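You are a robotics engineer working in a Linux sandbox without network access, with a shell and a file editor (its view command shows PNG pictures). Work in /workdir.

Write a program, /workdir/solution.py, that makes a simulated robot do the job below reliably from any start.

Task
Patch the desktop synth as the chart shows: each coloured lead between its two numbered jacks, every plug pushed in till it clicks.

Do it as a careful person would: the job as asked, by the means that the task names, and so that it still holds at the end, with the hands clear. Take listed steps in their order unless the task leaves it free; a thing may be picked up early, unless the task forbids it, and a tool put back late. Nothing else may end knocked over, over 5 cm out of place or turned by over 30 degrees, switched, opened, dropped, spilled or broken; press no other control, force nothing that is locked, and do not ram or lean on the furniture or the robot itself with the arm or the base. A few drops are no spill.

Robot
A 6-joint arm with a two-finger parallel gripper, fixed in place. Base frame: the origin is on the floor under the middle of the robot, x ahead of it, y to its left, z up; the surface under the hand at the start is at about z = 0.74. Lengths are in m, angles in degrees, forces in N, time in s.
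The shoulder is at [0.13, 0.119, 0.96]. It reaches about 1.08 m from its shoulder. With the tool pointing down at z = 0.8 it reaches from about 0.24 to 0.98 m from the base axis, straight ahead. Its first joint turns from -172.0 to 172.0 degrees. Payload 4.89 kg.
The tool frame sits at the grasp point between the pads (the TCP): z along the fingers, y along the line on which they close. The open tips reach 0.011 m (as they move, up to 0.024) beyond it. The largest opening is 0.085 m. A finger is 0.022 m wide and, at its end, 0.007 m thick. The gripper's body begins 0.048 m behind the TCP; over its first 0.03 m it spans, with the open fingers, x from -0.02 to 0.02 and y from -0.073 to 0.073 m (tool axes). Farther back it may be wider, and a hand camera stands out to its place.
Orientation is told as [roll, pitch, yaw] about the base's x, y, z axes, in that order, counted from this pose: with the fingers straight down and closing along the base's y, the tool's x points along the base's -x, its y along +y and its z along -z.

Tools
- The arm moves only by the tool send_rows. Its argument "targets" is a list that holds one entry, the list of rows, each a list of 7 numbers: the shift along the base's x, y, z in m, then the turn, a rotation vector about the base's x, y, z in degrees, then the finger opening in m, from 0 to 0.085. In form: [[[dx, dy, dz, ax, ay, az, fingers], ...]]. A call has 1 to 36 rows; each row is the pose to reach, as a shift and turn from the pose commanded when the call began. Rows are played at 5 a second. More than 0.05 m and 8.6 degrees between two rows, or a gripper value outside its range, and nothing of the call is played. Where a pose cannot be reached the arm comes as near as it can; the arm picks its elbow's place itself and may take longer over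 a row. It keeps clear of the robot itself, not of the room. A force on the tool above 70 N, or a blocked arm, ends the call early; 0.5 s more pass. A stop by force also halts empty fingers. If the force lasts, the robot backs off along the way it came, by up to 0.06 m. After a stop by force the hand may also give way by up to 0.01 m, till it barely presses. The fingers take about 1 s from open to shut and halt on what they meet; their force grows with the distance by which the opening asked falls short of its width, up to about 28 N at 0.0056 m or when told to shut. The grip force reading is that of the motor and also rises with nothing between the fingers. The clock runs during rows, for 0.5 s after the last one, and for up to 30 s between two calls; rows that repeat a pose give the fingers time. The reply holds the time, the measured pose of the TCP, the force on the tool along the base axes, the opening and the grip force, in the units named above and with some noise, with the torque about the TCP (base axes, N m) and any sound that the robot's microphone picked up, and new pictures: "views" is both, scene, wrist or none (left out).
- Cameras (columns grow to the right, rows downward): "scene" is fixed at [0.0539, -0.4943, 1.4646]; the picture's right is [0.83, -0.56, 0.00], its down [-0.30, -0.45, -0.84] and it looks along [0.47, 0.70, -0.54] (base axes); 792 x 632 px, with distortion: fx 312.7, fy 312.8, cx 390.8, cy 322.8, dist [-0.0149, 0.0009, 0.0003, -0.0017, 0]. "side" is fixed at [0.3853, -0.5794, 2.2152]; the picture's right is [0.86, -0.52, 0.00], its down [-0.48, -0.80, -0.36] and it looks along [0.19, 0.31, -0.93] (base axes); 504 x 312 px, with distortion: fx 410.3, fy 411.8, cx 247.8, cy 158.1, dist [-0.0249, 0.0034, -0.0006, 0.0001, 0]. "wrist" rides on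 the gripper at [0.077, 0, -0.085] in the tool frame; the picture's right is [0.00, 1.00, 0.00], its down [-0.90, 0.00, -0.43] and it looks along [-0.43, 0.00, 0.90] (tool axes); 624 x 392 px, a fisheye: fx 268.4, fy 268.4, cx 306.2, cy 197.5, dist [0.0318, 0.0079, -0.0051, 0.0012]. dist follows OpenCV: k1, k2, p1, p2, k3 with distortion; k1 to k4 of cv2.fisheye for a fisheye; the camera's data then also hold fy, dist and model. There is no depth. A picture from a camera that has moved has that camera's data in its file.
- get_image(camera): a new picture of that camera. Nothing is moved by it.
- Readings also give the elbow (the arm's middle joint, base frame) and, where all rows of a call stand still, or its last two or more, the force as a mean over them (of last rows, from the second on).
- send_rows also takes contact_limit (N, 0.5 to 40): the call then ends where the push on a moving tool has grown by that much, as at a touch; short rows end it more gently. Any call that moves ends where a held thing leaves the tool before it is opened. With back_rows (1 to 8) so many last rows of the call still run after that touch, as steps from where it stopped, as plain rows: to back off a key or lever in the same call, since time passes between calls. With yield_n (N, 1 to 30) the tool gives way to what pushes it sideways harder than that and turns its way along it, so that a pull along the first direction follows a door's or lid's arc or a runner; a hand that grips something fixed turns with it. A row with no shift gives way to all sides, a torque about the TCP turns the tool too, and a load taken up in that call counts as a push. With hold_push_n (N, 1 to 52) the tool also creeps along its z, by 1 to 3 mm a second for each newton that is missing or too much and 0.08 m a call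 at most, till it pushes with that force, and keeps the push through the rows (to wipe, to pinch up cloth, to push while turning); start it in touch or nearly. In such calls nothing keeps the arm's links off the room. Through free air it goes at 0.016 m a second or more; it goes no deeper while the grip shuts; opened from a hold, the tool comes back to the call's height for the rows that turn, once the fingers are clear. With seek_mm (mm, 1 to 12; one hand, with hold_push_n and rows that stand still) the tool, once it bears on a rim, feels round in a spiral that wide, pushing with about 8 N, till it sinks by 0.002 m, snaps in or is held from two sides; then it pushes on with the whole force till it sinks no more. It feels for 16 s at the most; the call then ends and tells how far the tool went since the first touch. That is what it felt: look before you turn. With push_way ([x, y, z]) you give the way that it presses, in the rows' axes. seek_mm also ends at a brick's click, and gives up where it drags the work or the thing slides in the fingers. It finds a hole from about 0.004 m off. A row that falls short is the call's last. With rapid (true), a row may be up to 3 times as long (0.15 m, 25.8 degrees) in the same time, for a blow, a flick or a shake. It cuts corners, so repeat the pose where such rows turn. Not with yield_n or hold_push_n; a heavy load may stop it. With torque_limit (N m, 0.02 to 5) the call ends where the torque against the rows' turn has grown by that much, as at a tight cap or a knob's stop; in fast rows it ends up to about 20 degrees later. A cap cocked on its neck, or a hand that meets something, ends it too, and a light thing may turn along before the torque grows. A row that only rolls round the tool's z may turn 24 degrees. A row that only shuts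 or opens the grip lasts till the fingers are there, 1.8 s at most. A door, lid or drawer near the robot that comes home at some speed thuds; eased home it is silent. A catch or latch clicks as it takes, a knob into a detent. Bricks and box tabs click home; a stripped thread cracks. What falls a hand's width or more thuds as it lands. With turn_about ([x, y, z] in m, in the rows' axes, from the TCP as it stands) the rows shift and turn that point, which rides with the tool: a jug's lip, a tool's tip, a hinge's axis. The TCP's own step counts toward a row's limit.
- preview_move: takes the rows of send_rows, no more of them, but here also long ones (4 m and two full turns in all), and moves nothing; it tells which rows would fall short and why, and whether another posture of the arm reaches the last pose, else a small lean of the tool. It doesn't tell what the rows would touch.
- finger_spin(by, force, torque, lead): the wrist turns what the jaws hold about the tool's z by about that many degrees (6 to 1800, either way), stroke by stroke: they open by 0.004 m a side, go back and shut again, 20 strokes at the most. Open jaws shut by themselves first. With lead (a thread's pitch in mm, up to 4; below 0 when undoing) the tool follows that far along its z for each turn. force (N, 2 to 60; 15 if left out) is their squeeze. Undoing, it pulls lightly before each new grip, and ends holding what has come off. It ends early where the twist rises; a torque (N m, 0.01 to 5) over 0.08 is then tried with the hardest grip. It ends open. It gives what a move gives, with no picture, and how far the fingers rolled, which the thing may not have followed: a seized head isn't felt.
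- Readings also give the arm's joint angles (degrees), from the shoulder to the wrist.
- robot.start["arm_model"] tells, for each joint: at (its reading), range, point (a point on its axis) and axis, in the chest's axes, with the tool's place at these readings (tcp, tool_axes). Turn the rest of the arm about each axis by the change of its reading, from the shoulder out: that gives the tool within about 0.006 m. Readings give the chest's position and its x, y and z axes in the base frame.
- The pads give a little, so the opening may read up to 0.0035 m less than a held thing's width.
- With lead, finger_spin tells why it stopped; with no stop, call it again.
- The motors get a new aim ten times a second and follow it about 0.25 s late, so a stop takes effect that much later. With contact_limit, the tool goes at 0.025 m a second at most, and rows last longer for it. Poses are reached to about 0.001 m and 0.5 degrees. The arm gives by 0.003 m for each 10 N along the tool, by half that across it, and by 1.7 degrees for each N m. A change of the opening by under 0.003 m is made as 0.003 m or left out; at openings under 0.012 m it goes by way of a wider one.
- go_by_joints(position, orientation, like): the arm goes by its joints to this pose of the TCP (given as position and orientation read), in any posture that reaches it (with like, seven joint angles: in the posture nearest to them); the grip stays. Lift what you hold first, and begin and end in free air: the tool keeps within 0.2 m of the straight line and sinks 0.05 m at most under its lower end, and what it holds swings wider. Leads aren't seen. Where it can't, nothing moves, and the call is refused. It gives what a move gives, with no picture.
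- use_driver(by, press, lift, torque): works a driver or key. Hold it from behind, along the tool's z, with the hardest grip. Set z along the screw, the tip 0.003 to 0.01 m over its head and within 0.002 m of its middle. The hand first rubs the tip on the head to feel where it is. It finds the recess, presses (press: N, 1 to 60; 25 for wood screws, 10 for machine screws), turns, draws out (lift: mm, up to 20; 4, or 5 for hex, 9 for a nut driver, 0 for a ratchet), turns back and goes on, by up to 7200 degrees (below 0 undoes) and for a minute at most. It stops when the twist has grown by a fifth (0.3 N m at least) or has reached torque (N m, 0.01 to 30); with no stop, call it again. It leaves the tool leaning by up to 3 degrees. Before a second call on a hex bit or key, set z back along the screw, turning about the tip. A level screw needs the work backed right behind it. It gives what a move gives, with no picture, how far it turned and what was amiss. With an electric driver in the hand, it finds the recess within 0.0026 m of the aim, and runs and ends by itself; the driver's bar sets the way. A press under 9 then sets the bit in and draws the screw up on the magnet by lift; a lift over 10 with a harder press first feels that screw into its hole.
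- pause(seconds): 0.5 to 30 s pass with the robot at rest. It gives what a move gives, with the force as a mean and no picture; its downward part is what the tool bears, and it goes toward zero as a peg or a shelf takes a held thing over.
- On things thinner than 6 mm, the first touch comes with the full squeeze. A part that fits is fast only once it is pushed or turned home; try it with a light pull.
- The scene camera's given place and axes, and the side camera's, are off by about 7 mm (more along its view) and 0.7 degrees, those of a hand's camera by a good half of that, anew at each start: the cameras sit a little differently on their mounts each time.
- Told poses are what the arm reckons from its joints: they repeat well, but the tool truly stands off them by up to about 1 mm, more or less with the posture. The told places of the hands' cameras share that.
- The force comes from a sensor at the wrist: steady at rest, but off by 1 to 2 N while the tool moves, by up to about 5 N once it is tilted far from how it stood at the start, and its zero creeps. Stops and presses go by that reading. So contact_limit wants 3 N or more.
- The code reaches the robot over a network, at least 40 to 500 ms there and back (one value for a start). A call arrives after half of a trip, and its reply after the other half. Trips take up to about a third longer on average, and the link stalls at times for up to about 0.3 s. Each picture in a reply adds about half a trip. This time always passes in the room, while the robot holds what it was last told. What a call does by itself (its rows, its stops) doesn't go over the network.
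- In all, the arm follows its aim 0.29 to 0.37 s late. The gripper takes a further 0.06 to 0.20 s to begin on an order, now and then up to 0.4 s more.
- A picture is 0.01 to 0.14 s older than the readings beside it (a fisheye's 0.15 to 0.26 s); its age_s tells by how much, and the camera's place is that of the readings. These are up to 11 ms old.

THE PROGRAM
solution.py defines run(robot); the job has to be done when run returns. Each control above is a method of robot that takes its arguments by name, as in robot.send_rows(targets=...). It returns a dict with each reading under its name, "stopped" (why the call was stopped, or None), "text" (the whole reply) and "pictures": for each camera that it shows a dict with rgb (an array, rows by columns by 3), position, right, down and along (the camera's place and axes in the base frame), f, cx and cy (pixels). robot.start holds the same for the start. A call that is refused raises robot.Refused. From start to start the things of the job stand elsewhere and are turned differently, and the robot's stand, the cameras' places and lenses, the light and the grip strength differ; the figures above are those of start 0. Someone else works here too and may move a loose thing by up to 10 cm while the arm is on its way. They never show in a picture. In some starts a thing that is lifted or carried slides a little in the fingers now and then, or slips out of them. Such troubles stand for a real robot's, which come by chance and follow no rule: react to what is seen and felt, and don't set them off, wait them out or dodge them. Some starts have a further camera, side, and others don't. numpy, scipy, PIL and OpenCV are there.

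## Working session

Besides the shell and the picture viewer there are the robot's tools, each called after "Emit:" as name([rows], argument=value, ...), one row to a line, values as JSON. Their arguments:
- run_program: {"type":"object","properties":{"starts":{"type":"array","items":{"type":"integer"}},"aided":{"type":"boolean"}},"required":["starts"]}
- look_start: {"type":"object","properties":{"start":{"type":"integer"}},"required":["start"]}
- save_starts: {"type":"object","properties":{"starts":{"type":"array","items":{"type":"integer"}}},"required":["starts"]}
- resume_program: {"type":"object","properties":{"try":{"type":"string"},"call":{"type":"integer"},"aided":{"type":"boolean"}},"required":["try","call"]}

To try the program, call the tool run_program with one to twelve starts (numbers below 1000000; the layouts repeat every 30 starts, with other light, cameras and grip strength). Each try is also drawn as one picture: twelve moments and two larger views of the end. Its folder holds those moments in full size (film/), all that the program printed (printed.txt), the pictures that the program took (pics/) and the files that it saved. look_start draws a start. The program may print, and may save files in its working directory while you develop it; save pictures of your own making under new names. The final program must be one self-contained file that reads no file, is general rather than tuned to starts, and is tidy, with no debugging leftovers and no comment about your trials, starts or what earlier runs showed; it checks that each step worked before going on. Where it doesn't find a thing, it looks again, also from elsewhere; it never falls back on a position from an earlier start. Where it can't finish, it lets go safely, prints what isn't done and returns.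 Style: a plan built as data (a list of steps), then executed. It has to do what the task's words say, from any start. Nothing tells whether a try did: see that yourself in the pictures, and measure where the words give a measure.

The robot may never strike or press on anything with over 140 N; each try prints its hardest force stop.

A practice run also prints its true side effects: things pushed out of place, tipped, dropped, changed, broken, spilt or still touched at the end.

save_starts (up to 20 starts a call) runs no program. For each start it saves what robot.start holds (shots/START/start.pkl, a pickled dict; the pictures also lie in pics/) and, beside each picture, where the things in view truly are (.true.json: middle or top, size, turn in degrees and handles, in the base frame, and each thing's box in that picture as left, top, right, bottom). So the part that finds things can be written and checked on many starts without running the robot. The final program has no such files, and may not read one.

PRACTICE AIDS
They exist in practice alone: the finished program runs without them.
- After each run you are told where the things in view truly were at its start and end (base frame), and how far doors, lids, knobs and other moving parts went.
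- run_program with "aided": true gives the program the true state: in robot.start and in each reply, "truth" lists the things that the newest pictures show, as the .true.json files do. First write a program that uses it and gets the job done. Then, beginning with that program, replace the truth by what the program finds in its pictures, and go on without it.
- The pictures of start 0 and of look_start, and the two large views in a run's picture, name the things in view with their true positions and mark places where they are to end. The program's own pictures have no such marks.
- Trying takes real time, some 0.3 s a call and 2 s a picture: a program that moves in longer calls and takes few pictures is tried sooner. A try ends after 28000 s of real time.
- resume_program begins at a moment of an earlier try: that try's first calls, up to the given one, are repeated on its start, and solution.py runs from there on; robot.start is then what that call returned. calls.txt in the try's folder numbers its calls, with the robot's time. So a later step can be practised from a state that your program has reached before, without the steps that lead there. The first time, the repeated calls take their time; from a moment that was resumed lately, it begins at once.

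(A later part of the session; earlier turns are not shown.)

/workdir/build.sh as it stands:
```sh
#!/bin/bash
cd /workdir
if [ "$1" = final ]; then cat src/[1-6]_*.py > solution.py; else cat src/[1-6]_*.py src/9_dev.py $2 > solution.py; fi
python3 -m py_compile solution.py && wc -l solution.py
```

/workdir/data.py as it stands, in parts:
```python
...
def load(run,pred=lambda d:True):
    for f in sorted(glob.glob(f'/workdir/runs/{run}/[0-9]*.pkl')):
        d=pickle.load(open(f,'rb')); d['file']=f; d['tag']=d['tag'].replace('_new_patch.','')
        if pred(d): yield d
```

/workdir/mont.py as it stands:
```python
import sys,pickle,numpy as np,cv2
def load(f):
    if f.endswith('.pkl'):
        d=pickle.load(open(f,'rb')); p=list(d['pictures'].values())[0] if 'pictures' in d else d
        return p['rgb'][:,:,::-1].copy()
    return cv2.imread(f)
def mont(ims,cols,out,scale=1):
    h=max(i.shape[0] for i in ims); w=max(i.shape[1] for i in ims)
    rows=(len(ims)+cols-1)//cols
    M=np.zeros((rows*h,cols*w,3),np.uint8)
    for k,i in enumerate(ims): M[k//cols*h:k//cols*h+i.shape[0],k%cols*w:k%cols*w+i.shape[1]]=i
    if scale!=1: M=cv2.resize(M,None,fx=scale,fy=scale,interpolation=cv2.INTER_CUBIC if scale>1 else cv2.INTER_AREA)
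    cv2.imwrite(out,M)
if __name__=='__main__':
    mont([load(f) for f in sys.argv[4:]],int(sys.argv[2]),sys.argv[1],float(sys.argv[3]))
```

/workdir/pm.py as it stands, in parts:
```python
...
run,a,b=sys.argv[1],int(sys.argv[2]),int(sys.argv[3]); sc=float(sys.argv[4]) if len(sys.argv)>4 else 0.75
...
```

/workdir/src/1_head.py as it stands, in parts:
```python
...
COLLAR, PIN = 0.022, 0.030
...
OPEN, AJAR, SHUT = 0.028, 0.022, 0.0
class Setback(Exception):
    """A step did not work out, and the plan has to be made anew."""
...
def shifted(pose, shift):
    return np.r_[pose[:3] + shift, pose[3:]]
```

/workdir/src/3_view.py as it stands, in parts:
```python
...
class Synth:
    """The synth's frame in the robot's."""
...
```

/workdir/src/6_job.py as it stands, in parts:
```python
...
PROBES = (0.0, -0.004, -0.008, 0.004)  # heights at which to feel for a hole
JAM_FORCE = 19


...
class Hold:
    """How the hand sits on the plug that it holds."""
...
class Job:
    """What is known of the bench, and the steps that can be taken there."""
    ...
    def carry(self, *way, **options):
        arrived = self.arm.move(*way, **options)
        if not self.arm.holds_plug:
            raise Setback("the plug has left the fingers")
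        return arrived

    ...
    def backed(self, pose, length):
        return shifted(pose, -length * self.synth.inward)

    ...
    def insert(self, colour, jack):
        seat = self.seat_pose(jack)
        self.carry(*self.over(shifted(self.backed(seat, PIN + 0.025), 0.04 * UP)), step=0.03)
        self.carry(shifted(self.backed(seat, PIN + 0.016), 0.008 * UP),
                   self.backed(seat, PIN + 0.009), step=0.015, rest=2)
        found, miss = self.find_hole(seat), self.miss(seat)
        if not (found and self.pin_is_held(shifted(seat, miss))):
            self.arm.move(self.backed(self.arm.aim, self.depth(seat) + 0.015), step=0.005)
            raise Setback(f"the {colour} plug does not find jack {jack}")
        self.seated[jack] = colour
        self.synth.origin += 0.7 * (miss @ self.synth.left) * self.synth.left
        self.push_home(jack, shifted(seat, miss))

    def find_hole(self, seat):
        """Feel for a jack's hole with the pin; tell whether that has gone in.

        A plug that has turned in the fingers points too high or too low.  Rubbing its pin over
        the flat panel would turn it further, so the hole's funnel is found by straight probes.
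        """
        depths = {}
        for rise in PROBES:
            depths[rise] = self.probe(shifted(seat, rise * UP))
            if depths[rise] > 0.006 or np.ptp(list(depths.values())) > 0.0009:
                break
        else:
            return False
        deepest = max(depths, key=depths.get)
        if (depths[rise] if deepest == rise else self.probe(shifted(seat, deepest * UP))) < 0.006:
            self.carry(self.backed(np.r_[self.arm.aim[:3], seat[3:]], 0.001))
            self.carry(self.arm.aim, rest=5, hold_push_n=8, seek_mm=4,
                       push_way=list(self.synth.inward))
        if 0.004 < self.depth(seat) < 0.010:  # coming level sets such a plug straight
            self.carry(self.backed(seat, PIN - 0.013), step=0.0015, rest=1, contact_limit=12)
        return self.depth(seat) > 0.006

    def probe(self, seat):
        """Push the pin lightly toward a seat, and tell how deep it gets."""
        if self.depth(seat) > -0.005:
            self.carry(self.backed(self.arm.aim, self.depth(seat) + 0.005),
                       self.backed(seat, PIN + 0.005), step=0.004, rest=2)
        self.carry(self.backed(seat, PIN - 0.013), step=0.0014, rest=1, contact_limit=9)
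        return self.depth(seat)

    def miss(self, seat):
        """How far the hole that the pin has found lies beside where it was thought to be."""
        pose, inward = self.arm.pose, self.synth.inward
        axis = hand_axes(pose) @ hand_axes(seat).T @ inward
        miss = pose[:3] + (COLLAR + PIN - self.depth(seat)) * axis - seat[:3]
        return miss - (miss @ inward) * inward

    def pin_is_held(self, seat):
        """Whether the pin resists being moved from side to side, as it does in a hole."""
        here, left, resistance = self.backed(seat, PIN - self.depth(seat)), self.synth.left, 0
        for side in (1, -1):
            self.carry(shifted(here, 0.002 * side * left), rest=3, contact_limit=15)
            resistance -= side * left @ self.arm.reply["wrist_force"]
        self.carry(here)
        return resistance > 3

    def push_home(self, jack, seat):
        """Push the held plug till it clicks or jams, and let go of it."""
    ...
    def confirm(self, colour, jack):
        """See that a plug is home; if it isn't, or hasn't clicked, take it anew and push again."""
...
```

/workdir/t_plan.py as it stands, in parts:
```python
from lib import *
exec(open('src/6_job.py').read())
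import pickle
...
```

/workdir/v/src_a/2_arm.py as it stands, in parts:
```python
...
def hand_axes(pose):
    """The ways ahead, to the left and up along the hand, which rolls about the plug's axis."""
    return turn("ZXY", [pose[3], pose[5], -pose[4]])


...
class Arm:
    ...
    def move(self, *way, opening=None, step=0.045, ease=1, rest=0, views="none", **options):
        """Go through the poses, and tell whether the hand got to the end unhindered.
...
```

```bash
cd /workdir && ./lg 022_start40 72 92 330 | grep -v "^ gap" | cut -c1-330; echo ....; ./lg 022_start40 206 222 330| grep -v "^ gap"; echo ....; ./lg 022_start36 95 106 330| grep -v "^ gap"
```

```text
72 take_stock.inspect [17.3 264. 124.9] 0.4 -0.2 0.2 F [-1. 0.9 0.3] w 0.0219 PIC
73 take_stock.inspect [17. 143.6 124.6] -0.2 0.2 0.0 F [-0.2 0.1 -0.3] w 0.0219 PIC
74 take_stock.inspect [16.7 135.8 124.7] -0.2 0.2 0.0 F [-0.6 -0.2 -0.2] w 0.0219 PIC
75 take_stock.inspect [17.2 195.9 125.1] 0.3 -0.2 0.0 F [-0.7 1.1 0.4] w 0.0219 PIC
76 take_stock.inspect [16.8 75.9 125.5] 0.3 -0.2 0.0 F [-0.6 -0.8 0.5] w 0.0219 PIC
===== pick red -1
77 pick.search [-65.4 -79.8 124.4] -0.2 -0.3 0.0 F [-1.2 -0.7 0.2] w 0.0281 PIC
 seen ['[-99 -183 -53] 168 m0.82', '[-105 -154 -53] 136 m0.81', '[-7 -225 -38] -42 m0.78', '[-7 -225 -38] -42 m0.78', '[-37 -266 -53] -61 m0.64'] TRUE [([-121, -182, -54], -6, 0), ([-119, -142, -53], -44, 0)]
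78 pick.search [-70.4 -0.1 125.2] -0.2 0.1 0.0 F [-0.2 1.3 -0.1] w 0.0281 PIC
 seen ['[-101 -182 -53] 168 m0.83', '[-101 -182 -53] 168 m0.83', '[-8 -232 -38] -45 m0.77', '[-8 -231 -38] -45 m0.77', '[-104 -155 -53] 136 m0.76'] TRUE [([-121, -182, -54], -6, 0), ([-119, -142, -53], -44, 0)]
79 pick.search [70.1 0.3 124.5] 0.3 -0.0 0.0 F [0.2 0.2 0.3] w 0.0281 PIC
 seen ['[-91 -185 -53] 165 m0.73'] TRUE [([-121, -182, -54], -6, 0), ([-119, -142, -53], -44, 0)]
80 pick.search [-69.7 -300.5 124.9] -0.1 -0.0 -0.1 F [-0.8 -0.1 0.6] w 0.0281 PIC
 seen ['[-104 -153 -53] 137 m0.85', '[-100 -183 -53] 174 m0.84', '[-100 -183 -53] 174 m0.84', '[-3 -194 -53] -15 m0.71', '[-11 -199 -38] -14 m0.70'] TRUE [([-121, -182, -54], -6, 0), ([-119, -142, -53], -44, 0)]
81 pick.search [100.2 -349.8 124.9] -0.1 0.1 -0.1 F [-0. 0. 0.] w 0.0281 PIC
 seen ['[-57 -183 -53] 177 m0.63', '[-57 -183 -53] 177 m0.63'] TRUE [([-121, -182, -54], -6, 0), ([-119, -142, -53], -44, 0)]
82 pick.search [249.8 0.4 124.8] -0.1 0.1 -0.1 F [-0.7 0.6 0.3] w 0.0281 PIC
 seen [] TRUE [([-121, -182, -54], -6, 0), ([-119, -142, -53], -44, 0)]
83 pick.search [250.1 -320.5 124.9] 0.4 -0.0 0.1 F [-0.2 -0.2 0.4] w 0.0281 PIC
 seen [] TRUE [([-121, -182, -54], -6, 0), ([-119, -142, -53], -44, 0)]
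84 pick.search [-70.4 329.8 125.4] -0.1 -0.0 0.1 F [-0.8 0.9 0. ] w 0.0281 PIC
 seen [] TRUE [([-121, -182, -54], -6, 0), ([-119, -142, -53], -44, 0)]
85 pick.search [100.5 380. 124.9] -0.2 0.0 0.1 F [0.1 0.6 0.3] w 0.0281 PIC
 seen [] TRUE [([-121, -182, -54], -6, 0), ([-119, -142, -53], -44, 0)]
86 pick.search [250. 360.2 124.9] 0.4 -0.1 -0.3 F [-0. -0. -0.3] w 0.0281 PIC
 seen [] TRUE [([-121, -182, -54], -6, 0), ([-119, -142, -53], -44, 0)]
!! SETBACK no red plug lies where it can be picked up
===== let_go red
===== take_stock red
87 take_stock.track_synth [-60.2 0. 140. ] -0.1 14.9 0.1 F [-0.8 -1.1 0. ] w 0.0281 PIC
 synth [0.4494 -0.2055 0.7996] 0.13
88 take_stock.inspect [16.8 204.4 124.8] 0.3 0.1 -0.1 F [-0.1 1.4 0. ] w 0.0281 PIC
89 take_stock.inspect [17.1 263.8 125.5] -0.2 0.1 0.0 F [-0.5 0.9 0.2] w 0.0281 PIC
90 take_stock.inspect [16.9 143.8 125. ] -0.2 -0.0 0.0 F [-0.6 -0.2 0.2] w 0.0281 PIC
91 take_stock.inspect [17.6 135.8 125.1] 0.3 0.0 -0.1 F [-0.6 0.4 -0. ] w 0.0281 PIC
92 take_stock.inspect [17.1 195.9 124.7] 0.3 0.1 -0.1 F [0.1 0.6 0.4] w 0.0281 PIC
....
206 take_stock.inspect [17.1 161.5 125. ] 0.2 -0.0 0.0 F [-0.4 0.4 0.2] w 0.0219 PIC
207 take_stock.inspect [16.8 41.6 124.7] -0.3 -0.0 0.0 F [-0.3 -0.8 0.1] w 0.0219 PIC
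208 take_stock.inspect [17.4 33.8 124.8] -0.3 -0.0 0.0 F [0.5 0.5 0.5] w 0.0219 PIC
209 take_stock.inspect [17. 94. 124.7] 0.2 -0.0 0.0 F [-0.6 0.4 -0.2] w 0.0219 PIC
210 take_stock.inspect [16.5 -25.9 125.3] 0.2 -0.0 0.0 F [-0.3 -0.5 0.1] w 0.0219 PIC
===== pick yellow -1
211 pick.search [-65.3 214.4 124.6] 0.2 -0.0 0.0 F [-0.1 0.7 0.1] w 0.0281 PIC
 seen ['[-130 151 -53] -41 m0.85', '[-126 178 -53] -51 m0.75', '[-208 215 -53] 144 m0.71', '[-208 215 -53] 145 m0.71', '[-177 257 -53] 124 m0.62'] TRUE [([-118, 158, -53], -59, -5), ([-116, 134, -53], -44, 0)]
212 pick.search [-70.2 330. 125. ] -0.3 0.1 0.1 F [0.2 0.5 0.4] w 0.0281 PIC
 seen ['[-130 151 -53] -41 m0.84', '[-126 179 -53] -47 m0.78', '[-220 231 -53] 133 m0.69', '[-184 266 -53] 132 m0.67', '[-215 223 -53] -57 m0.64'] TRUE [([-118, 158, -53], -59, -5), ([-116, 134, -53], -44, 0)]
213 pick.search [-69.8 -0.2 125.5] 0.2 -0.0 -0.1 F [-0.5 -0.5 0.2] w 0.0281 PIC
 seen ['[-131 151 -53] -41 m0.84', '[-128 180 -53] -56 m0.69', '[-216 216 -53] 139 m0.62', '[-183 257 -53] 134 m0.62'] TRUE [([-118, 158, -53], -59, -5), ([-116, 134, -53], -44, 0)]
214 pick.search [100.1 379.9 124.9] 0.2 0.1 -0.1 F [-0. 0.5 0. ] w 0.0281 PIC
 seen [] TRUE [([-118, 158, -53], -59, -5), ([-116, 134, -53], -44, 0)]
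215 pick.search [70.1 -0.2 125. ] -0.3 0.1 0.1 F [-0.1 -0.6 -0.1] w 0.0281 PIC
 seen [] TRUE [([-118, 158, -53], -59, -5), ([-116, 134, -53], -44, 0)]
216 pick.search [250.1 360.5 124.5] -0.2 0.2 0.1 F [0.1 0.6 0.2] w 0.0281 PIC
 seen [] TRUE [([-118, 158, -53], -59, -5), ([-116, 134, -53], -44, 0)]
217 pick.search [250.5 -0.3 125.1] -0.2 -0.1 -0.1 F [-0.3 -0.4 0.3] w 0.0281 PIC
 seen [] TRUE [([-118, 158, -53], -59, -5), ([-116, 134, -53], -44, 0)]
218 pick.search [-70. -299.8 124.8] 0.3 0.1 0.1 F [-1. -0.2 0. ] w 0.0281 PIC
 seen [] TRUE [([-118, 158, -53], -59, -5), ([-116, 134, -53], -44, 0)]
219 pick.search [100.5 -349.4 125.5] -0.1 -0.1 -0.2 F [0.4 -0.2 0.7] w 0.0281 PIC
 seen [] TRUE [([-118, 158, -53], -59, -5), ([-116, 134, -53], -44, 0)]
220 pick.search [249.3 -319.9 124.9] -0.1 -0.0 -0.1 F [0. -0.1 -0.4] w 0.0281 PIC
 seen [] TRUE [([-118, 158, -53], -59, -5), ([-116, 134, -53], -44, 0)]
!! SETBACK no yellow plug lies where it can be picked up
===== let_go yellow
===== take_stock yellow
221 take_stock.track_synth [-59.8 -0.5 139.1] -0.0 14.6 0.1 F [-1.1 0.1 0.4] w 0.0281 PIC
 synth [0.4494 -0.2055 0.7996] 0.13
222 take_stock.inspect [16.8 102. 125.8] 0.4 0.1 0.1 F [0.1 0.2 0. ] w 0.0281 PIC
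....
95 take_stock.inspect [17.4 41.7 124.9] -0.0 0.1 -0.1 F [-0. 0.2 -0.2] w 0.0219 PIC
96 take_stock.inspect [17.2 34.1 124.8] -0.0 0.1 -0.1 F [-0. 0.4 0. ] w 0.0219 PIC
97 take_stock.inspect [16.7 94.3 124.7] -0.0 -0.3 0.2 F [0. 0.1 0.5] w 0.0219 PIC
98 take_stock.inspect [16.6 -26.3 125.4] -0.0 0.1 0.1 F [0.6 0.2 0.4] w 0.0219 PIC
===== pick yellow 1
99 pick.search [80.4 388.2 125. ] -0.0 0.1 0.1 F [0.4 0.7 1. ] w 0.0281 PIC
 seen ['[20 428 -38] -70 m0.95', '[40 445 -38] -85 m0.90'] TRUE [([39, 428, -37], -87, -1), ([26, 410, -38], -69, 0)]
100 pick.search [100.3 380. 125. ] -0.0 0.1 0.1 F [0.7 0. 0.6] w 0.0281 PIC
 seen ['[20 428 -38] -69 m0.94', '[40 447 -38] -85 m0.90'] TRUE [([39, 428, -37], -87, -1), ([26, 410, -38], -69, 0)]
101 pick.search [-70. 329.7 124.8] -0.0 -0.1 -0.1 F [-0.4 0.5 0.3] w 0.0281 PIC
 seen ['[-26 542 -53] 109 m0.75', '[1 492 -53] -58 m0.69', '[-8 484 -38] -58 m0.68', '[-7 483 -38] -57 m0.68'] TRUE [([39, 428, -37], -87, -1), ([26, 410, -38], -69, 0)]
102 pick.search [249.7 360.3 124.9] -0.0 -0.1 -0.1 F [0.3 0. 0.5] w 0.0281 PIC
 seen [] TRUE [([39, 428, -37], -87, -1), ([26, 410, -38], -69, 0)]
103 pick.search [70. -0.5 125. ] -0.0 -0.1 -0.1 F [-0.4 -0.1 0.3] w 0.0281 PIC
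 seen [] TRUE [([39, 428, -37], -87, -1), ([26, 410, -38], -69, 0)]
104 pick.search [-69.5 -0.4 124.9] -0.0 -0.1 -0.1 F [-0.3 -0.4 0.3] w 0.0281 PIC
 seen [] TRUE [([39, 428, -37], -87, -1), ([26, 410, -38], -69, 0)]
105 pick.search [250.1 0.4 124.6] -0.0 0.0 0.2 F [0.6 0.3 0.9] w 0.0281 PIC
 seen [] TRUE [([39, 428, -37], -87, -1), ([26, 410, -38], -69, 0)]
106 pick.search [-70.7 -299.7 125.8] -0.0 0.1 0.2 F [0.2 -0.1 0.2] w 0.0281 PIC
 seen [] TRUE [([39, 428, -37], -87, -1), ([26, 410, -38], -69, 0)]
```

```bash
cd /workdir && cat pm.py; python3 - <<'E'
import pickle, cv2, numpy as np
ims=[]
for f in ['022_start40/077','022_start40/211','022_start36/099','022_start33/193']:
    r=pickle.load(open(f'runs/{f}.pkl','rb')); ims.append(cv2.resize(r['pictures']['wrist']['rgb'],None,fx=1.3,fy=1.3,interpolation=cv2.INTER_CUBIC))
cv2.imwrite('v/a.png',np.vstack([np.hstack(ims[:2]),np.hstack(ims[2:])])[...,::-1])
E
```

```text
import cv2,glob,numpy as np,sys
from mont import mont
run,a,b=sys.argv[1],int(sys.argv[2]),int(sys.argv[3]); sc=float(sys.argv[4]) if len(sys.argv)>4 else 0.75
fs=[f for f in sorted(glob.glob(f'runs/{run}/pics/*_wrist.png')) if a<=int(f[-13:-10])<=b]
ims=[cv2.putText(cv2.imread(f),f[-13:-10],(5,24),0,0.9,(0,255,255),2) for f in fs]
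print([f[-13:-10] for f in fs]); mont(ims,4 if sc<=0.75 else 3,'v/a.png',sc)
```

View /workdir/v/a.png

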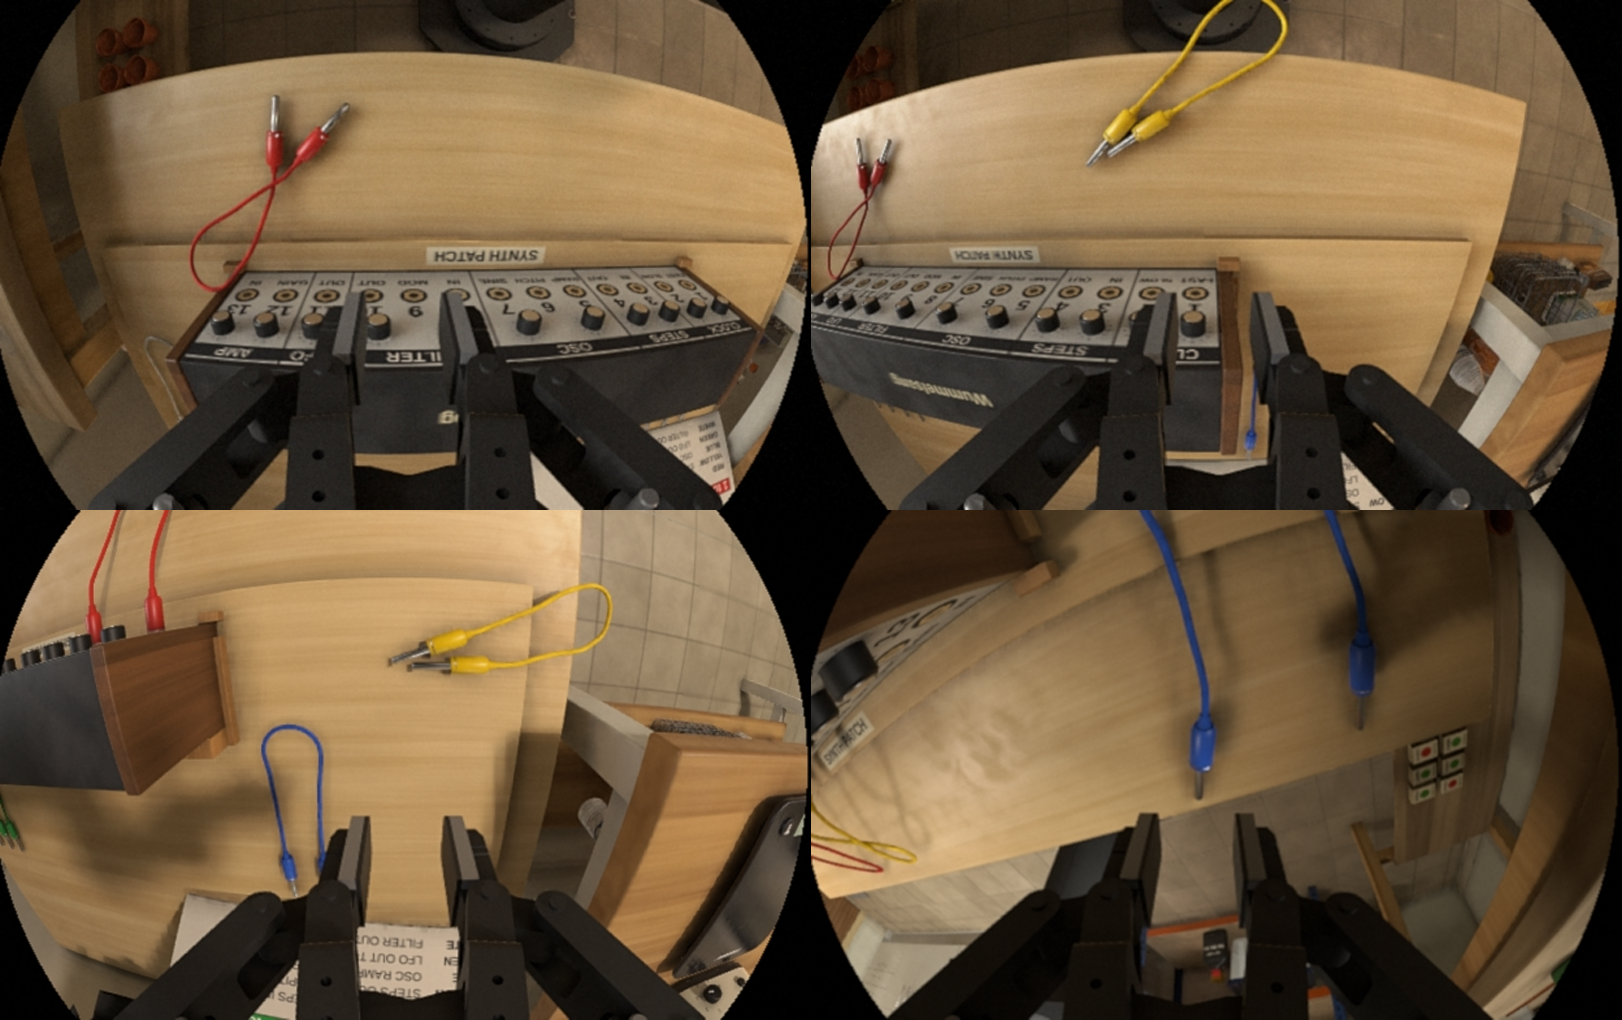

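```bash
cd /workdir && python3 - <<'E'
p='src/6_job.py'; s=open(p).read()
old=s[s.index("        found, miss = self.find_hole(seat), self.miss(seat)\n"):s.index("    def find_hole(self, seat):")]
new='''        found, miss = self.find_hole(seat), self.miss(seat)
        seat = shifted(seat, miss)
        if found and abs(miss[2]) > 0.0015:
            seat = self.straighten(seat, np.sign(miss[2]))
        if self.depth(seat) < 0.009 or not self.pin_is_held(seat):
            self.arm.move(self.backed(self.arm.aim, self.depth(seat) + 0.015), step=0.005)
            raise Setback(f"the {colour} plug does not go into jack {jack}")
        self.seated[jack] = colour
        self.synth.origin += 0.7 * (miss @ self.synth.left) * self.synth.left
        self.push_home(jack, seat)

'''
s=s.replace(old,new)
old=s[s.index("        if 0.004 < self.depth(seat) < 0.010:  # coming level"):s.index("    def probe(self, seat):")]
new='''        return self.depth(seat) > 0.004

'''
s=s.replace(old,new)
old="    def pin_is_held(self, seat):\n"
new='''    def straighten(self, seat, way):
        """Lean the hand about the hole till a plug that sits askew slides in; tell the new seat."""
        for _ in range(6):
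            depth = self.depth(seat)
            if depth > 0.012:
                break
            drop = (COLLAR + PIN - depth / 2) * np.radians(LEAN) * np.cross(
                self.synth.inward, hand_axes(seat)[:, 1])
            seat = seat + way * np.r_[-drop, 0, LEAN, 0]
            self.carry(self.backed(seat, PIN - depth + 0.001), rest=1, contact_limit=15)
            self.carry(self.backed(seat, PIN - 0.014), step=0.0014, rest=1, contact_limit=9)
        return seat

'''+old
s=s.replace(old,new)
s=s.replace("JAM_FORCE = 19\n","LEAN = 2.5\nJAM_FORCE = 19\n")
open(p,'w').write(s)
p='src/9_dev.py'; s=open(p).read()
open(p,'w').write(s)
E
cat > exp4.py <<'E'

def _run(robot):
    job = Job(robot); arm = job.arm
    job.synth = Synth(np.array(ORIGIN), YAW); job.fix = np.array(FIX)
    job.seated = dict(SEATED); job.clicked = set(job.seated)
    arm.opening = SHUT; robot.colour = COLOUR
    job.hold = Hold(10, ABOVE)
    job.insert(COLOUR, JACK); job.confirm(COLOUR, JACK)
E
cat > mkexp.py <<'E'
import sys,pickle,glob,re
run,call=sys.argv[1],int(sys.argv[2])
f=[f for f in sorted(glob.glob(f'runs/{run}/*.pkl')) if int(f[-7:-4])<=call][-1]
r=pickle.load(open(f,'rb'))
L=open(f'runs/{run}/log.txt').read().split('\n'); i=[k for k,l in enumerate(L) if l.startswith(f'{call} t=')][0]
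step=[l for l in L[:i+2] if l.startswith('===== insert')][-1].split()
ab=[float(l.split()[-1])/1000 for l in L[i:] if l.startswith('   hole')][0]
s=open('exp4.py').read()+f"\nORIGIN, YAW, FIX, SEATED, COLOUR, JACK, ABOVE = {r['synth'][0].tolist()}, {r['synth'][1]}, {r['fix'].tolist()}, {r['seated']}, '{step[2]}', {step[3]}, {ab}\n"
open('exp5.py','w').write(s); print(s[-300:])
E
python3 mkexp.py 022_start33 206 && ./build.sh dev exp5.py; grep -n "^ *20[4-7]" runs/022_start33/calls.txt | cut -c1-150; head -3 runs/022_start33/calls.txt | cut -c1-200
```

```text
, ABOVE = [0.5467015659358306, -0.20067256264720387, 0.7991755346772977], -1.1597432812295594, [0.005727067141700833, -0.0016192712431016693, -0.0007173260141391588, -0.002595469455160857, 0.001530399158105127, 0.002762263873778545], {3: 'red', 1: 'red', 4: 'yellow', 6: 'yellow'}, 'blue', 8, 0.0005

1242 solution.py
204:204 510.1 s send_rows
205:205 523.3 s send_rows
206:206 526.0 s send_rows
207:207 528.0 s send_rows
1 4.3 s send_rows
2 6.5 s send_rows
3 8.5 s send_rows
```

Emit:
resume_program(try="022_start33", call=206, aided=true)

```text
start 33: the program ran to its end; ended at 568 s after 23 calls; force stops 0; side effects: none; picture: runs/023_start33/film.png
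truly, at the start (base frame, m): red synth lead middle [0.708, 0.244, 0.758]; red synth plug middle [0.812, 0.262, 0.762], turned -91.0 degrees; red synth plug middle [0.811, 0.222, 0.762], turned -91.0 degrees; yellow synth lead middle [0.707, 0.164, 0.758]; yellow synth plug middle [0.81, 0.182, 0.762], turned -91.0 degrees; yellow synth plug middle [0.809, 0.142, 0.762], turned -91.0 degrees; blue synth lead middle [0.705, 0.085, 0.758]; blue synth plug middle [0.809, 0.102, 0.762], turned -91.0 degrees; blue synth plug middle [0.808, 0.062, 0.762], turned -91.0 degrees; green synth lead middle [0.693, -0.488, 0.758]; green synth plug middle [0.797, -0.47, 0.762], turned -91.0 degrees; green synth plug middle [0.797, -0.51, 0.762], turned -91.0 degrees; white synth lead middle [0.692, -0.57, 0.758]; white synth plug middle [0.796, -0.552, 0.762], turned -91.0 degrees; white synth plug middle [0.795, -0.592, 0.762], turned -91.0 degrees; kitchen scale tare button middle [0.644, 0.495, 0.899], slid to -0.0 (shut 0.0, open 0.002)
truly, at the end (base frame, m): red synth lead middle [0.45, -0.03, 0.773]; red synth plug middle [0.547, 0.003, 0.8], turned -91.0 degrees; red synth plug middle [0.546, -0.065, 0.8], turned -91.0 degrees; yellow synth lead middle [0.455, -0.143, 0.779]; yellow synth plug middle [0.544, -0.167, 0.8], turned -91.0 degrees; yellow synth plug middle [0.545, -0.099, 0.8], turned -91.0 degrees; blue synth lead middle [0.422, -0.321, 0.78]; blue synth plug middle [0.425, -0.47, 0.746], turned 24.0 degrees; blue synth plug middle [0.542, -0.235, 0.8], turned -91.0 degrees; green synth lead middle [0.693, -0.488, 0.758]; green synth plug middle [0.797, -0.47, 0.762], turned -91.0 degrees; green synth plug middle [0.797, -0.51, 0.762], turned -91.0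 degrees; white synth lead middle [0.692, -0.57, 0.758]; white synth plug middle [0.796, -0.552, 0.762], turned -91.0 degrees; white synth plug middle [0.795, -0.592, 0.762], turned -91.0 degrees; desktop synth middle [0.584, -0.202, 0.821], turned -91.0 degrees
truly, parts that move: kitchen scale tare button slides from 0 (shut) to 2 (open) mm: -0 at the start, -0 to -0 on the way, -0 at the end
```

```bash
cd /workdir && ./lg 023_start33 0 40 200
```

```text
===== insert blue 8
1 _run.insert [-77.4 -33.8 40.3] -0.4 10.1 -0.1 F [0.2 0.9 0.2] w 0.0128 blue off [-0.4 -1.7 3.1] yaw 4 rise -8 
2 _run.insert [-60.6 -34. 0.1] -0.4 10.1 -0.1 F [0.5 0.8 -0.2] w 0.0128 blue off [-1.2 -1.3 4.3] yaw 4 rise -8 
3 _run.insert.find_hole.probe cont [-51.3 -34.4 0.8] -0.4 9.7 -0.1 F [-0.7 0.8 -0.1] w 0.0128 STOP blue off [-0.4 -1.6 3.7] yaw 4 rise -8 
4 _run.insert.find_hole.probe [-56.5 -33.8 -3.7] 0.2 10.1 0.4 F [0.5 0.8 0. ] w 0.0128 blue off [-1.3 -1.4 4.1] yaw 3 rise -8 
5 _run.insert.find_hole.probe cont [-51.4 -33.6 -3.7] 0.1 10.0 0.4 F [-1.6 0.7 -0.3] w 0.0128 STOP blue off [-1.5 -1.5 3.1] yaw 3 rise -8 
6 _run.insert.find_hole.probe [-56.5 -33.7 -7.7] 0.2 10.2 -0.4 F [0.4 0.7 -0.4] w 0.0128 blue off [-1.3 -1.5 3.1] yaw 3 rise -8 
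7 _run.insert.find_hole.probe cont [-51.2 -34.1 -7.7] 0.2 9.8 -0.4 F [-1.1 1.5 0.1] w 0.0128 STOP blue off [-1.6 -1. 4.2] yaw 3 rise -8 
8 _run.insert.find_hole.probe [-56.3 -34. 3.9] -0.2 10.2 0.0 F [0.1 1.2 -0.8] w 0.0128 blue off [-0.5 -1.2 3.5] yaw 3 rise -8 
9 _run.insert.find_hole.probe cont [-44.4 -33.8 3.5] -0.3 9.9 0.4 F [-0.4 0.4 -0.4] w 0.0128 STOP blue off [-1.4 -1.1 3.9] yaw 3 rise -8 
 hole [-0. 0. 2.9] above 0.5
10 _run.insert.straighten cont [-45.5 -33.8 1.9] -0.3 12.4 0.1 F [-0. 0.4 -0.3] w 0.0128 blue off [-1.4 -0.8 3.6] yaw 2 rise -5 
11 _run.insert.straighten cont [-43.2 -34. 1.5] -0.3 12.4 0.1 F [-0.8 0.9 -1.1] w 0.0128 STOP blue off [-0.7 -0.6 4. ] yaw 2 rise -5 
12 _run.insert.straighten cont [-44. -34.2 -0.5] 0.3 15.1 -0.3 F [0.9 1.3 0.9] w 0.0128 blue off [-1. -1. 3.3] yaw 1 rise -3 
13 _run.insert.straighten cont [-40.3 -34.2 -0.5] 0.2 14.9 -0.2 F [0.3 0.8 -0.5] w 0.0128 STOP blue off [-1.7 -1. 3. ] yaw 1 rise -2 
14 _run.insert.straighten cont [-41.6 -34.2 -2.5] 0.2 17.4 -0.1 F [-0.2 0.8 0.1] w 0.0128 blue off [-1.4 -0.7 3.3] yaw -0 rise 0 
15 _run.insert.straighten cont [-39.7 -34.3 -2.1] 0.2 17.3 -0.1 F [-5.5 1.8 1.4] w 0.0128 blue off [-1.3 -0.6 2.9] yaw -0 rise 0 
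16 _run.insert.pin_is_held cont [-39.8 -33.9 -2.2] -0.1 17.4 -0.3 F [-1.2 -1.9 0.1] w 0.0128 blue off [-1.2 0. 3. ] yaw 0 rise 0 
17 _run.insert.pin_is_held cont [-40. -34.7 -2.2] 0.7 17.3 0.1 F [-1.4 5.3 0.6] w 0.0128 blue off [-1. -0.5 3. ] yaw 0 rise 0 
18 _run.insert.pin_is_held [-40.1 -34.3 -2.2] 0.4 17.3 0.0 F [-1.3 3. -0.1] w 0.0128 blue off [-1.9 -0.5 3. ] yaw -0 rise 0 
19 _run.insert.push_home cont [-21.7 -34.3 -2.2] 0.2 17.0 -0.1 F [-9.9 1.3 1.6] w 0.0128 HEARD snap blue off [-1.3 -0.2 3. ] yaw -0 rise 0 
20 _run.insert.push_home [-21.6 -34.3 -2.5] 0.2 17.4 -0.1 F [-0.8 1.1 1.3] w 0.0128 blue off [-1.4 -0.2 3.3] yaw -0 rise 0 
21 _run.insert.push_home.withdraw.grip [-21.6 -34.3 -2.5] 0.2 17.4 -0.1 F [-0.2 0.9 -0.2] w 0.022 blue off [-1.4 -0.2 3.3] yaw -0 rise 0 
22 _run.insert.push_home.withdraw [-31. -33.9 25.4] 0.2 17.4 -0.1 F [0.2 1.1 -0.1] w 0.022 
===== confirm blue 8
23 _run.confirm.inspect [16. -33.4 124.8] 0.1 -0.1 -0.3 F [0.1 0.3 -0.3] w 0.022 PIC
 gap 8 -1.8 0.94 aside -0.4 True TRUE [([-4, -34, 1], 0, 0)]
END 5 t 567.6 cpu 1
```

```bash
cd /workdir && python3 - <<'E'
p='src/6_job.py'; s=open(p).read()
old=s[s.index("    def straighten(self, seat, way):"):s.index("    def pin_is_held(self, seat):")]
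new='''    def straighten(self, seat, way):
        """Lean the hand about the hole till a plug that sits askew slides in; tell the new seat."""
        up = np.cross(self.synth.inward, hand_axes(seat)[:, 1])
        for _ in range(6):
            depth = self.depth(seat)
            drop = (COLLAR + PIN - depth / 2) * np.radians(LEAN)
            seat = seat + way * np.r_[-drop * up, 0, LEAN, 0]
            self.carry(self.backed(seat, PIN - depth + 0.001), rest=1, contact_limit=15)
            if self.nudge(seat) or depth > 0.011:
                break
        return seat

'''
s=s.replace(old,new)
s=s.replace("""        if found and abs(miss[2]) > 0.0015:
""","""        if found and abs(miss[2]) > 0.0015 and self.depth(seat) < 0.012:
""")
old=s[s.index("    def probe(self, seat):"):s.index("    def miss(self, seat):")]
new='''    def nudge(self, seat):
        """Push the pin lightly toward a seat; tell whether it gets as far as the jack's spring."""
        return self.carry(self.backed(seat, PIN - 0.013), step=0.0014, rest=1, contact_limit=9)

    def probe(self, seat):
        """Come up to the panel afresh, and tell how deep the pin gets."""
        if self.depth(seat) > -0.005:
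            self.carry(self.backed(self.arm.aim, self.depth(seat) + 0.005),
                       self.backed(seat, PIN + 0.005), step=0.004, rest=2)
        self.nudge(seat)
        return self.depth(seat)

'''
s=s.replace(old,new)
open(p,'w').write(s)
E
python3 mkexp.py 021_start31 74 >/dev/null && ./build.sh dev exp5.py; ./lg 022_start34 119 131 170; ./lg 022_start36 333 346 170; ./lg 022_start40 537 550 170;  ./lg 021_start72 166 174 170
```

```text
1245 solution.py
119 insert [-76.4 136.5 40.5] 0.0 9.9 -0.1 F [0.5 -0.2 -0.4] w 0.0127 red off [-1.1 -0.6 1.7] yaw 1 rise -4 
120 insert [-60.8 137. -0.1] -0.1 9.9 -0.2 F [0.5 -0.1 -0.3] w 0.0127 red off [-0.7 -1.2 1.3] yaw 1 rise -4 
121 insert.find_hole.probe cont [-49.8 135.8 0.4] -0.1 10.0 -0.2 F [-0.3 -0.2 -0.3] w 0.0127 STOP red off [-0.6 -0.3 1.8] yaw 2 rise -4 
122 insert.find_hole.probe [-56.9 136.1 -3.7] 0.5 9.8 0.3 F [0.6 -0.1 -0.4] w 0.0127 red off [-0.6 -0.6 1.9] yaw 1 rise -4 
123 insert.find_hole.probe cont [-50.3 136.1 -4. ] 0.4 9.7 0.3 F [-0.6 0.1 -0.5] w 0.0127 STOP red off [-1.1 -0.6 2.5] yaw 2 rise -5 
124 insert.find_hole.probe [-56.6 136. -7.8] -0.5 10.1 -0.2 F [0.7 -0.1 -0.3] w 0.0127 red off [-0.8 -1.1 2. ] yaw 1 rise -4 
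125 insert.find_hole.probe cont [-50.4 135.8 -8. ] -0.4 9.9 -0.1 F [-1.5 -0.3 -0.2] w 0.0127 STOP red off [-1.1 -1. 2.2] yaw 1 rise -4 
126 insert.find_hole.probe [-56.8 136.4 3.8] 0.2 10.5 0.1 F [0.7 0. -0.5] w 0.0127 red off [-0.7 -0.8 2.4] yaw 2 rise -4 
127 insert.find_hole.probe cont [-41.3 135.7 2.6] -0.1 9.8 0.0 F [-1.1 -0.5 -0.7] w 0.0127 STOP red off [-1.1 -1.2 2. ] yaw 2 rise -5 
 hole [0. -0.3 2.3] above 0.1
128 insert.pin_is_held cont [-41.3 136. 2.6] -0.4 9.8 -0.3 F [-1. -5.4 -1. ] w 0.0127 red off [-1.1 -0.1 2. ] yaw 1 rise -5 
129 insert.pin_is_held cont [-41.5 135.2 2.5] 0.3 9.9 0.2 F [0.3 3.2 -0.1] w 0.0127 red off [-1. -0.6 1.7] yaw 2 rise -4 
130 insert.pin_is_held [-41.5 135.4 2.5] 0.0 9.9 0.0 F [0.2 1.1 0.1] w 0.0127 red off [-1. -0.9 1.7] yaw 2 rise -4 
131 insert.push_home cont [-40.9 135.8 2.5] -0.1 9.5 0.1 F [-1.2 0.1 -0.4] w 0.0127 STOP red off [-0.5 -1. 2. ] yaw 2 rise -5 
333 insert [-76.5 -67.8 41.3] 0.2 10.2 0.2 F [0.5 0.9 1. ] w 0.0132 green off [0.4 8. 3.5] yaw -25 rise -8 
334 insert [-61. -67.6 1. ] 0.2 10.2 0.2 F [0.1 -0.3 0.8] w 0.0132 green off [0.9 8.8 2.8] yaw -25 rise -8 
335 insert.find_hole.probe cont [-50.9 -67.8 1.6] 0.2 9.8 0.3 F [-1.1 1.1 1.1] w 0.0132 STOP green off [0.8 8.2 3.3] yaw -26 rise -8 
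336 insert.find_hole.probe [-56.3 -68.2 -3.4] -0.2 10.2 -0.1 F [-0.2 -0.5 1.3] w 0.0132 green off [0.1 8.3 3.2] yaw -25 rise -8 
337 insert.find_hole.probe cont [-50.9 -68. -3.1] -0.2 9.7 -0.1 F [-1.5 0.4 -0.1] w 0.0132 STOP green off [0.8 8.4 3. ] yaw -26 rise -8 
338 insert.find_hole.probe [-56. -68. -7.6] 0.3 10.5 -0.1 F [1.3 0.3 2.1] w 0.0132 green off [0.7 7.9 3.2] yaw -24 rise -7 
339 insert.find_hole.probe cont [-50.8 -67.8 -7.7] 0.2 10.1 -0.1 F [-1.2 0.4 1.1] w 0.0132 STOP green off [0.6 8. 3.5] yaw -25 rise -8 
340 insert.find_hole.probe [-56.6 -68. 4.8] 0.2 10.1 -0.1 F [-1. 0.2 0.2] w 0.0132 green off [0.4 8.2 3. ] yaw -25 rise -8 
341 insert.find_hole.probe cont [-43.9 -67.9 5. ] -0.0 9.6 0.0 F [-0.5 -0.1 0.7] w 0.0132 STOP green off [0.9 8.3 2.9] yaw -26 rise -8 
342 insert.find_hole cont [-43.4 -67.9 3.6] -0.0 10.3 0.1 F [0.3 -0.1 0.6] w 0.0132 STOP green off [-0.5 6.5 2.6] yaw -20 rise -6 
 hole [0. 0.1 2.9] above 1.0
343 insert.pin_is_held cont [-43.3 -67.3 3.7] -0.5 10.0 -0.2 F [-1.2 -4.1 -1.6] w 0.0132 green off [-0.5 7.2 2.8] yaw -21 rise -7 
344 insert.pin_is_held cont [-43.4 -68. 3.8] 0.3 10.0 0.3 F [-3.4 4.3 -1.1] w 0.0132 green off [-0.3 6.9 2.7] yaw -21 rise -7 
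345 insert.pin_is_held [-43.4 -67.8 3.8] -0.0 10.0 0.0 F [-2.9 -0.5 -1.8] w 0.0132 green off [-0.4 6.8 2.7] yaw -21 rise -7 
346 insert.push_home cont [-42.8 -67.9 4.3] -0.1 9.6 0.1 F [-0.9 1. -0.6] w 0.0132 STOP green off [0.1 6.7 2.2] yaw -21 rise -7 
537 insert [-76.9 -135.4 40.1] -0.3 10.2 0.0 F [-0.3 -0.2 -0.1] w 0.0128 green off [-1.8 0.4 1.9] yaw -2 rise -5 
538 insert [-61.4 -135.5 -0.3] -0.3 10.1 0.1 F [0.2 -0.8 -0.2] w 0.0128 green off [-1.3 0.5 2.3] yaw -2 rise -5 
539 insert.find_hole.probe cont [-49.5 -135.9 0.3] -0.4 10.2 0.1 F [-0.4 -0.2 0. ] w 0.0128 STOP green off [-2.2 0.8 1.7] yaw -2 rise -5 
540 insert.find_hole.probe [-56.8 -136.1 -4. ] 0.2 9.8 -0.3 F [-0.2 -0.9 0.2] w 0.0128 green off [-1.9 1.1 2.1] yaw -2 rise -5 
541 insert.find_hole.probe cont [-49.9 -136.1 -4.1] 0.1 9.4 -0.3 F [-1.2 -0.7 -0.6] w 0.0128 STOP green off [-1.7 1.1 2.5] yaw -2 rise -6 
542 insert.find_hole.probe [-56.4 -135.5 -8.4] 0.1 10.6 0.0 F [0.4 -0.3 0.1] w 0.0128 green off [-2.3 0.5 2.4] yaw -2 rise -5 
543 insert.find_hole.probe cont [-49.8 -135.8 -8.6] 0.0 10.5 0.0 F [-2.1 -0.8 -0.9] w 0.0128 STOP green off [-1.9 0.8 2.6] yaw -2 rise -5 
544 insert.find_hole.probe [-56.9 -135.4 4.1] 0.1 10.0 0.0 F [0.3 -1.1 -1.1] w 0.0128 green off [-1.8 0.4 2. ] yaw -2 rise -5 
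545 insert.find_hole.probe cont [-42.1 -136.3 3.5] 0.0 9.4 0.1 F [-0.5 -0.9 -0.4] w 0.0128 STOP green off [-1.5 1.2 1.9] yaw -2 rise -6 
546 insert.find_hole cont [-41.2 -136.5 2.5] 0.1 10.1 -0.4 F [-9.5 0. 5.4] w 0.0128 green off [-2.5 0.5 1.5] yaw -2 rise -5 
 hole [-0. -0.4 2.6] above 0.0
547 insert.pin_is_held cont [-40.7 -136.2 2.5] -0.2 9.9 -0.5 F [-1.3 -3.7 -1.5] w 0.0128 green off [-2. 0.1 1.6] yaw -2 rise -5 
548 insert.pin_is_held cont [-40.8 -136.6 2.3] 0.4 10.1 0.2 F [-0.9 3.2 -0.1] w 0.0128 green off [-1.9 0.6 1.7] yaw -2 rise -5 
549 insert.pin_is_held [-40.8 -136.5 2.3] 0.1 10.1 0.0 F [-0.6 0.4 -0.1] w 0.0128 green off [-1.9 0.5 1.7] yaw -2 rise -5 
550 insert.push_home cont [-40.3 -135.9 2.2] -0.3 9.5 0.0 F [-1.6 -0.7 -2. ] w 0.0128 STOP green off [-2.4 0.2 1.9] yaw -2 rise -5 
166 insert [-77.2 -67.5 39.7] 0.0 10.1 0.1 F [-0. 1. 1.2] w 0.0129 green off [0.5 0.3 3.1] yaw -1 rise 3 
167 insert [-61.1 -67. -0.3] 0.1 10.0 0.2 F [-0.9 0.1 0.6] w 0.0129 green off [0.4 -0.1 3.1] yaw -1 rise 3 
168 insert.find_hole.probe cont [-51.9 -67.7 -0.1] 0.1 10.0 0.2 F [-2. -0.1 1. ] w 0.0129 STOP green off [1.2 -0.3 2.9] yaw -1 rise 3 
169 insert.find_hole.probe [-56.9 -67.9 -4.1] -0.4 9.8 -0.2 F [-0.4 0.6 1.5] w 0.0129 green off [1.2 0.2 2.9] yaw -1 rise 3 
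170 insert.find_hole.probe cont [-41.4 -68. -4.4] 0.1 9.8 -0.1 F [0.8 0.2 1.1] w 0.0129 STOP green off [0.7 -0. 3.2] yaw -1 rise 3 
 hole [-0. 0.1 -4.6] above 0.0
171 insert.pin_is_held cont [-42. -67.2 -4.5] -0.5 10.0 -0.1 F [2.4 -4.6 -0.6] w 0.0129 green off [1.3 0.6 3.3] yaw -1 rise 3 
172 insert.pin_is_held cont [-42.1 -68. -4.7] 0.2 10.1 0.3 F [1.5 4. 2.5] w 0.0129 green off [1.4 0. 2.5] yaw -1 rise 3 
173 insert.pin_is_held [-42.1 -67.7 -4.6] -0.1 10.1 0.1 F [-0. 0.7 1.8] w 0.0129 green off [1.4 0.1 3.4] yaw -2 rise 3 
174 insert.push_home cont [-31.6 -68.3 -3.7] -0.1 9.4 0.2 F [-0.5 1.7 3.1] w 0.0129 STOP green off [-0.2 0.3 2.9] yaw -1 rise 2 
```

Emit:
resume_program(try="021_start31", call=74, aided=true)

```text
start 31: the program ran to its end; ended at 240 s after 15 calls; force stops 0; side effects: none; picture: runs/024_start31/film.png
truly, at the start (base frame, m): red synth lead middle [0.58, 0.187, 0.758]; red synth plug middle [0.683, 0.209, 0.762], turned -89.0 degrees; red synth plug middle [0.684, 0.169, 0.762], turned -89.0 degrees; yellow synth lead middle [0.582, 0.107, 0.758]; yellow synth plug middle [0.684, 0.129, 0.762], turned -89.0 degrees; yellow synth plug middle [0.685, 0.089, 0.762], turned -89.0 degrees; blue synth lead middle [0.583, 0.028, 0.758]; blue synth plug middle [0.686, 0.049, 0.762], turned -89.0 degrees; blue synth plug middle [0.686, 0.009, 0.762], turned -89.0 degrees; green synth lead middle [0.592, -0.545, 0.758]; green synth plug middle [0.695, -0.523, 0.762], turned -89.0 degrees; green synth plug middle [0.696, -0.563, 0.762], turned -89.0 degrees; white synth lead middle [0.593, -0.627, 0.758]; white synth plug middle [0.697, -0.605, 0.762], turned -89.0 degrees; white synth plug middle [0.697, -0.645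, 0.762], turned -89.0 degrees; cress seedling middle [0.25, -0.82, 0.913], turned 80.0 degrees
truly, at the end (base frame, m): red synth lead middle [0.341, -0.113, 0.78]; red synth plug middle [0.429, -0.127, 0.8], turned -89.0 degrees; red synth plug middle [0.428, -0.059, 0.8], turned -89.0 degrees; yellow synth lead middle [0.309, -0.204, 0.76]; yellow synth plug middle [0.429, -0.161, 0.8], turned -89.0 degrees; yellow synth plug middle [0.335, -0.338, 0.746], turned -153.0 degrees; blue synth lead middle [0.583, 0.028, 0.758]; blue synth plug middle [0.686, 0.049, 0.762], turned -89.0 degrees; blue synth plug middle [0.686, 0.009, 0.762], turned -89.0 degrees; green synth lead middle [0.592, -0.545, 0.758]; green synth plug middle [0.695, -0.523, 0.762], turned -89.0 degrees; green synth plug middle [0.696, -0.563, 0.762], turned -89.0 degrees; white synth lead middle [0.593, -0.627, 0.758]; white synth plug middle [0.697, -0.605, 0.762], turned -89.0 degrees; white synth plug middle [0.697, -0.645, 0.762], turned -89.0 degrees; desktop synth middle [0.472, -0.263, 0.821], turned -89.0 degrees
truly, parts that move: kitchen scale tare button slides from 0 (shut) to 2 (open) mm: -0 at the start, -0 to -0 on the way, -0 at the end
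```

```bash
cd /workdir && ./lg 024_start31 0 40 170
```

```text
===== insert yellow 4
1 _run.insert [-77.1 102.9 40.1] 0.2 10.2 0.1 F [0.8 -0.1 0.3] w 0.0137 yellow off [1.4 -0. 1.8] yaw 1 rise 2 
2 _run.insert [-60.9 102.8 -0.8] -0.3 9.9 -0.3 F [0.9 -1. 0.2] w 0.0137 yellow off [1.2 0.1 1.6] yaw 0 rise 2 
3 _run.insert.find_hole.probe.nudge cont [-50.5 102.5 -0.8] -0.2 9.7 -0.1 F [0.9 -1. 0. ] w 0.0133 STOP yellow off [0.7 0.2 2.6] yaw 0 rise -1 
4 _run.insert.find_hole.probe [-56.6 101.5 -3.9] 0.3 10.2 0.0 F [0.9 -0.9 0.3] w 0.0133 yellow off [0.8 0. 2.5] yaw 1 rise 0 
5 _run.insert.find_hole.probe.nudge cont [-51.7 102.3 -3.6] 0.4 10.2 0.1 F [1.5 -1.1 0.7] w 0.0133 STOP yellow off [0.9 0.1 2.2] yaw 1 rise 0 
6 _run.insert.find_hole.probe [-57.1 101.7 -0.2] -0.3 10.2 0.0 F [1.1 -0.8 -0. ] w 0.0133 yellow off [1.3 0.1 1.8] yaw 0 rise 0 
7 _run.insert.find_hole.probe.nudge cont [-41. 101.6 -0.5] -0.4 9.7 0.0 F [-0.4 -0.6 -1.2] w 0.0133 STOP yellow off [1.2 -0.1 2.3] yaw 0 rise -1 
 hole [0. -0.6 -0.6] above -0.1
8 _run.insert.pin_is_held cont [-41.5 101.8 -0.8] -0.1 10.1 -0.3 F [0.5 -4.1 -1.6] w 0.0133 yellow off [1.7 -0.3 2.7] yaw 0 rise -1 
9 _run.insert.pin_is_held cont [-41.5 101.1 -1. ] 0.6 10.3 0.1 F [-0.6 3.4 0.2] w 0.0133 yellow off [0.7 0.1 2.9] yaw 0 rise -1 
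10 _run.insert.pin_is_held [-41.6 101.3 -0.9] 0.3 10.2 -0.1 F [0. 0.3 0.2] w 0.0133 yellow off [0.8 0.2 2.8] yaw -0 rise -1 
11 _run.insert.push_home cont [-22.4 102. -1.1] 0.0 9.6 -0.1 F [-13.5 -0.7 -0.6] w 0.0133 HEARD snap yellow off [0.6 0.6 2. ] yaw -0 rise -1 
12 _run.insert.push_home [-22.4 102. -1.3] 0.1 10.1 -0.1 F [0.4 -1.3 -1. ] w 0.0133 yellow off [0.6 0.6 1.9] yaw -0 rise 0 
13 _run.insert.push_home.withdraw.grip [-22.1 102.1 -0.3] 0.1 10.1 -0.1 F [0.2 -0.9 -0. ] w 0.022 yellow off [0.3 0.5 0.9] yaw -0 rise 0 
14 _run.insert.push_home.withdraw [-27.4 102.2 28.6] 0.1 10.2 -0.2 F [0.5 -1.1 -0.5] w 0.022 
===== confirm yellow 4
15 _run.confirm.inspect [17.4 102. 124.9] -0.1 -0.0 0.1 F [0.8 0. -0.2] w 0.022 PIC
 gap 4 -0.0 0.92 aside -0.6 True TRUE [([-3, 103, 1], 0, 0)]
END 3 t 239.4 cpu 1
```

```bash
cd /workdir && python3 mkexp.py 021_start72 166 >/dev/null && ./build.sh dev exp5.py
```

```text
1245 solution.py
```

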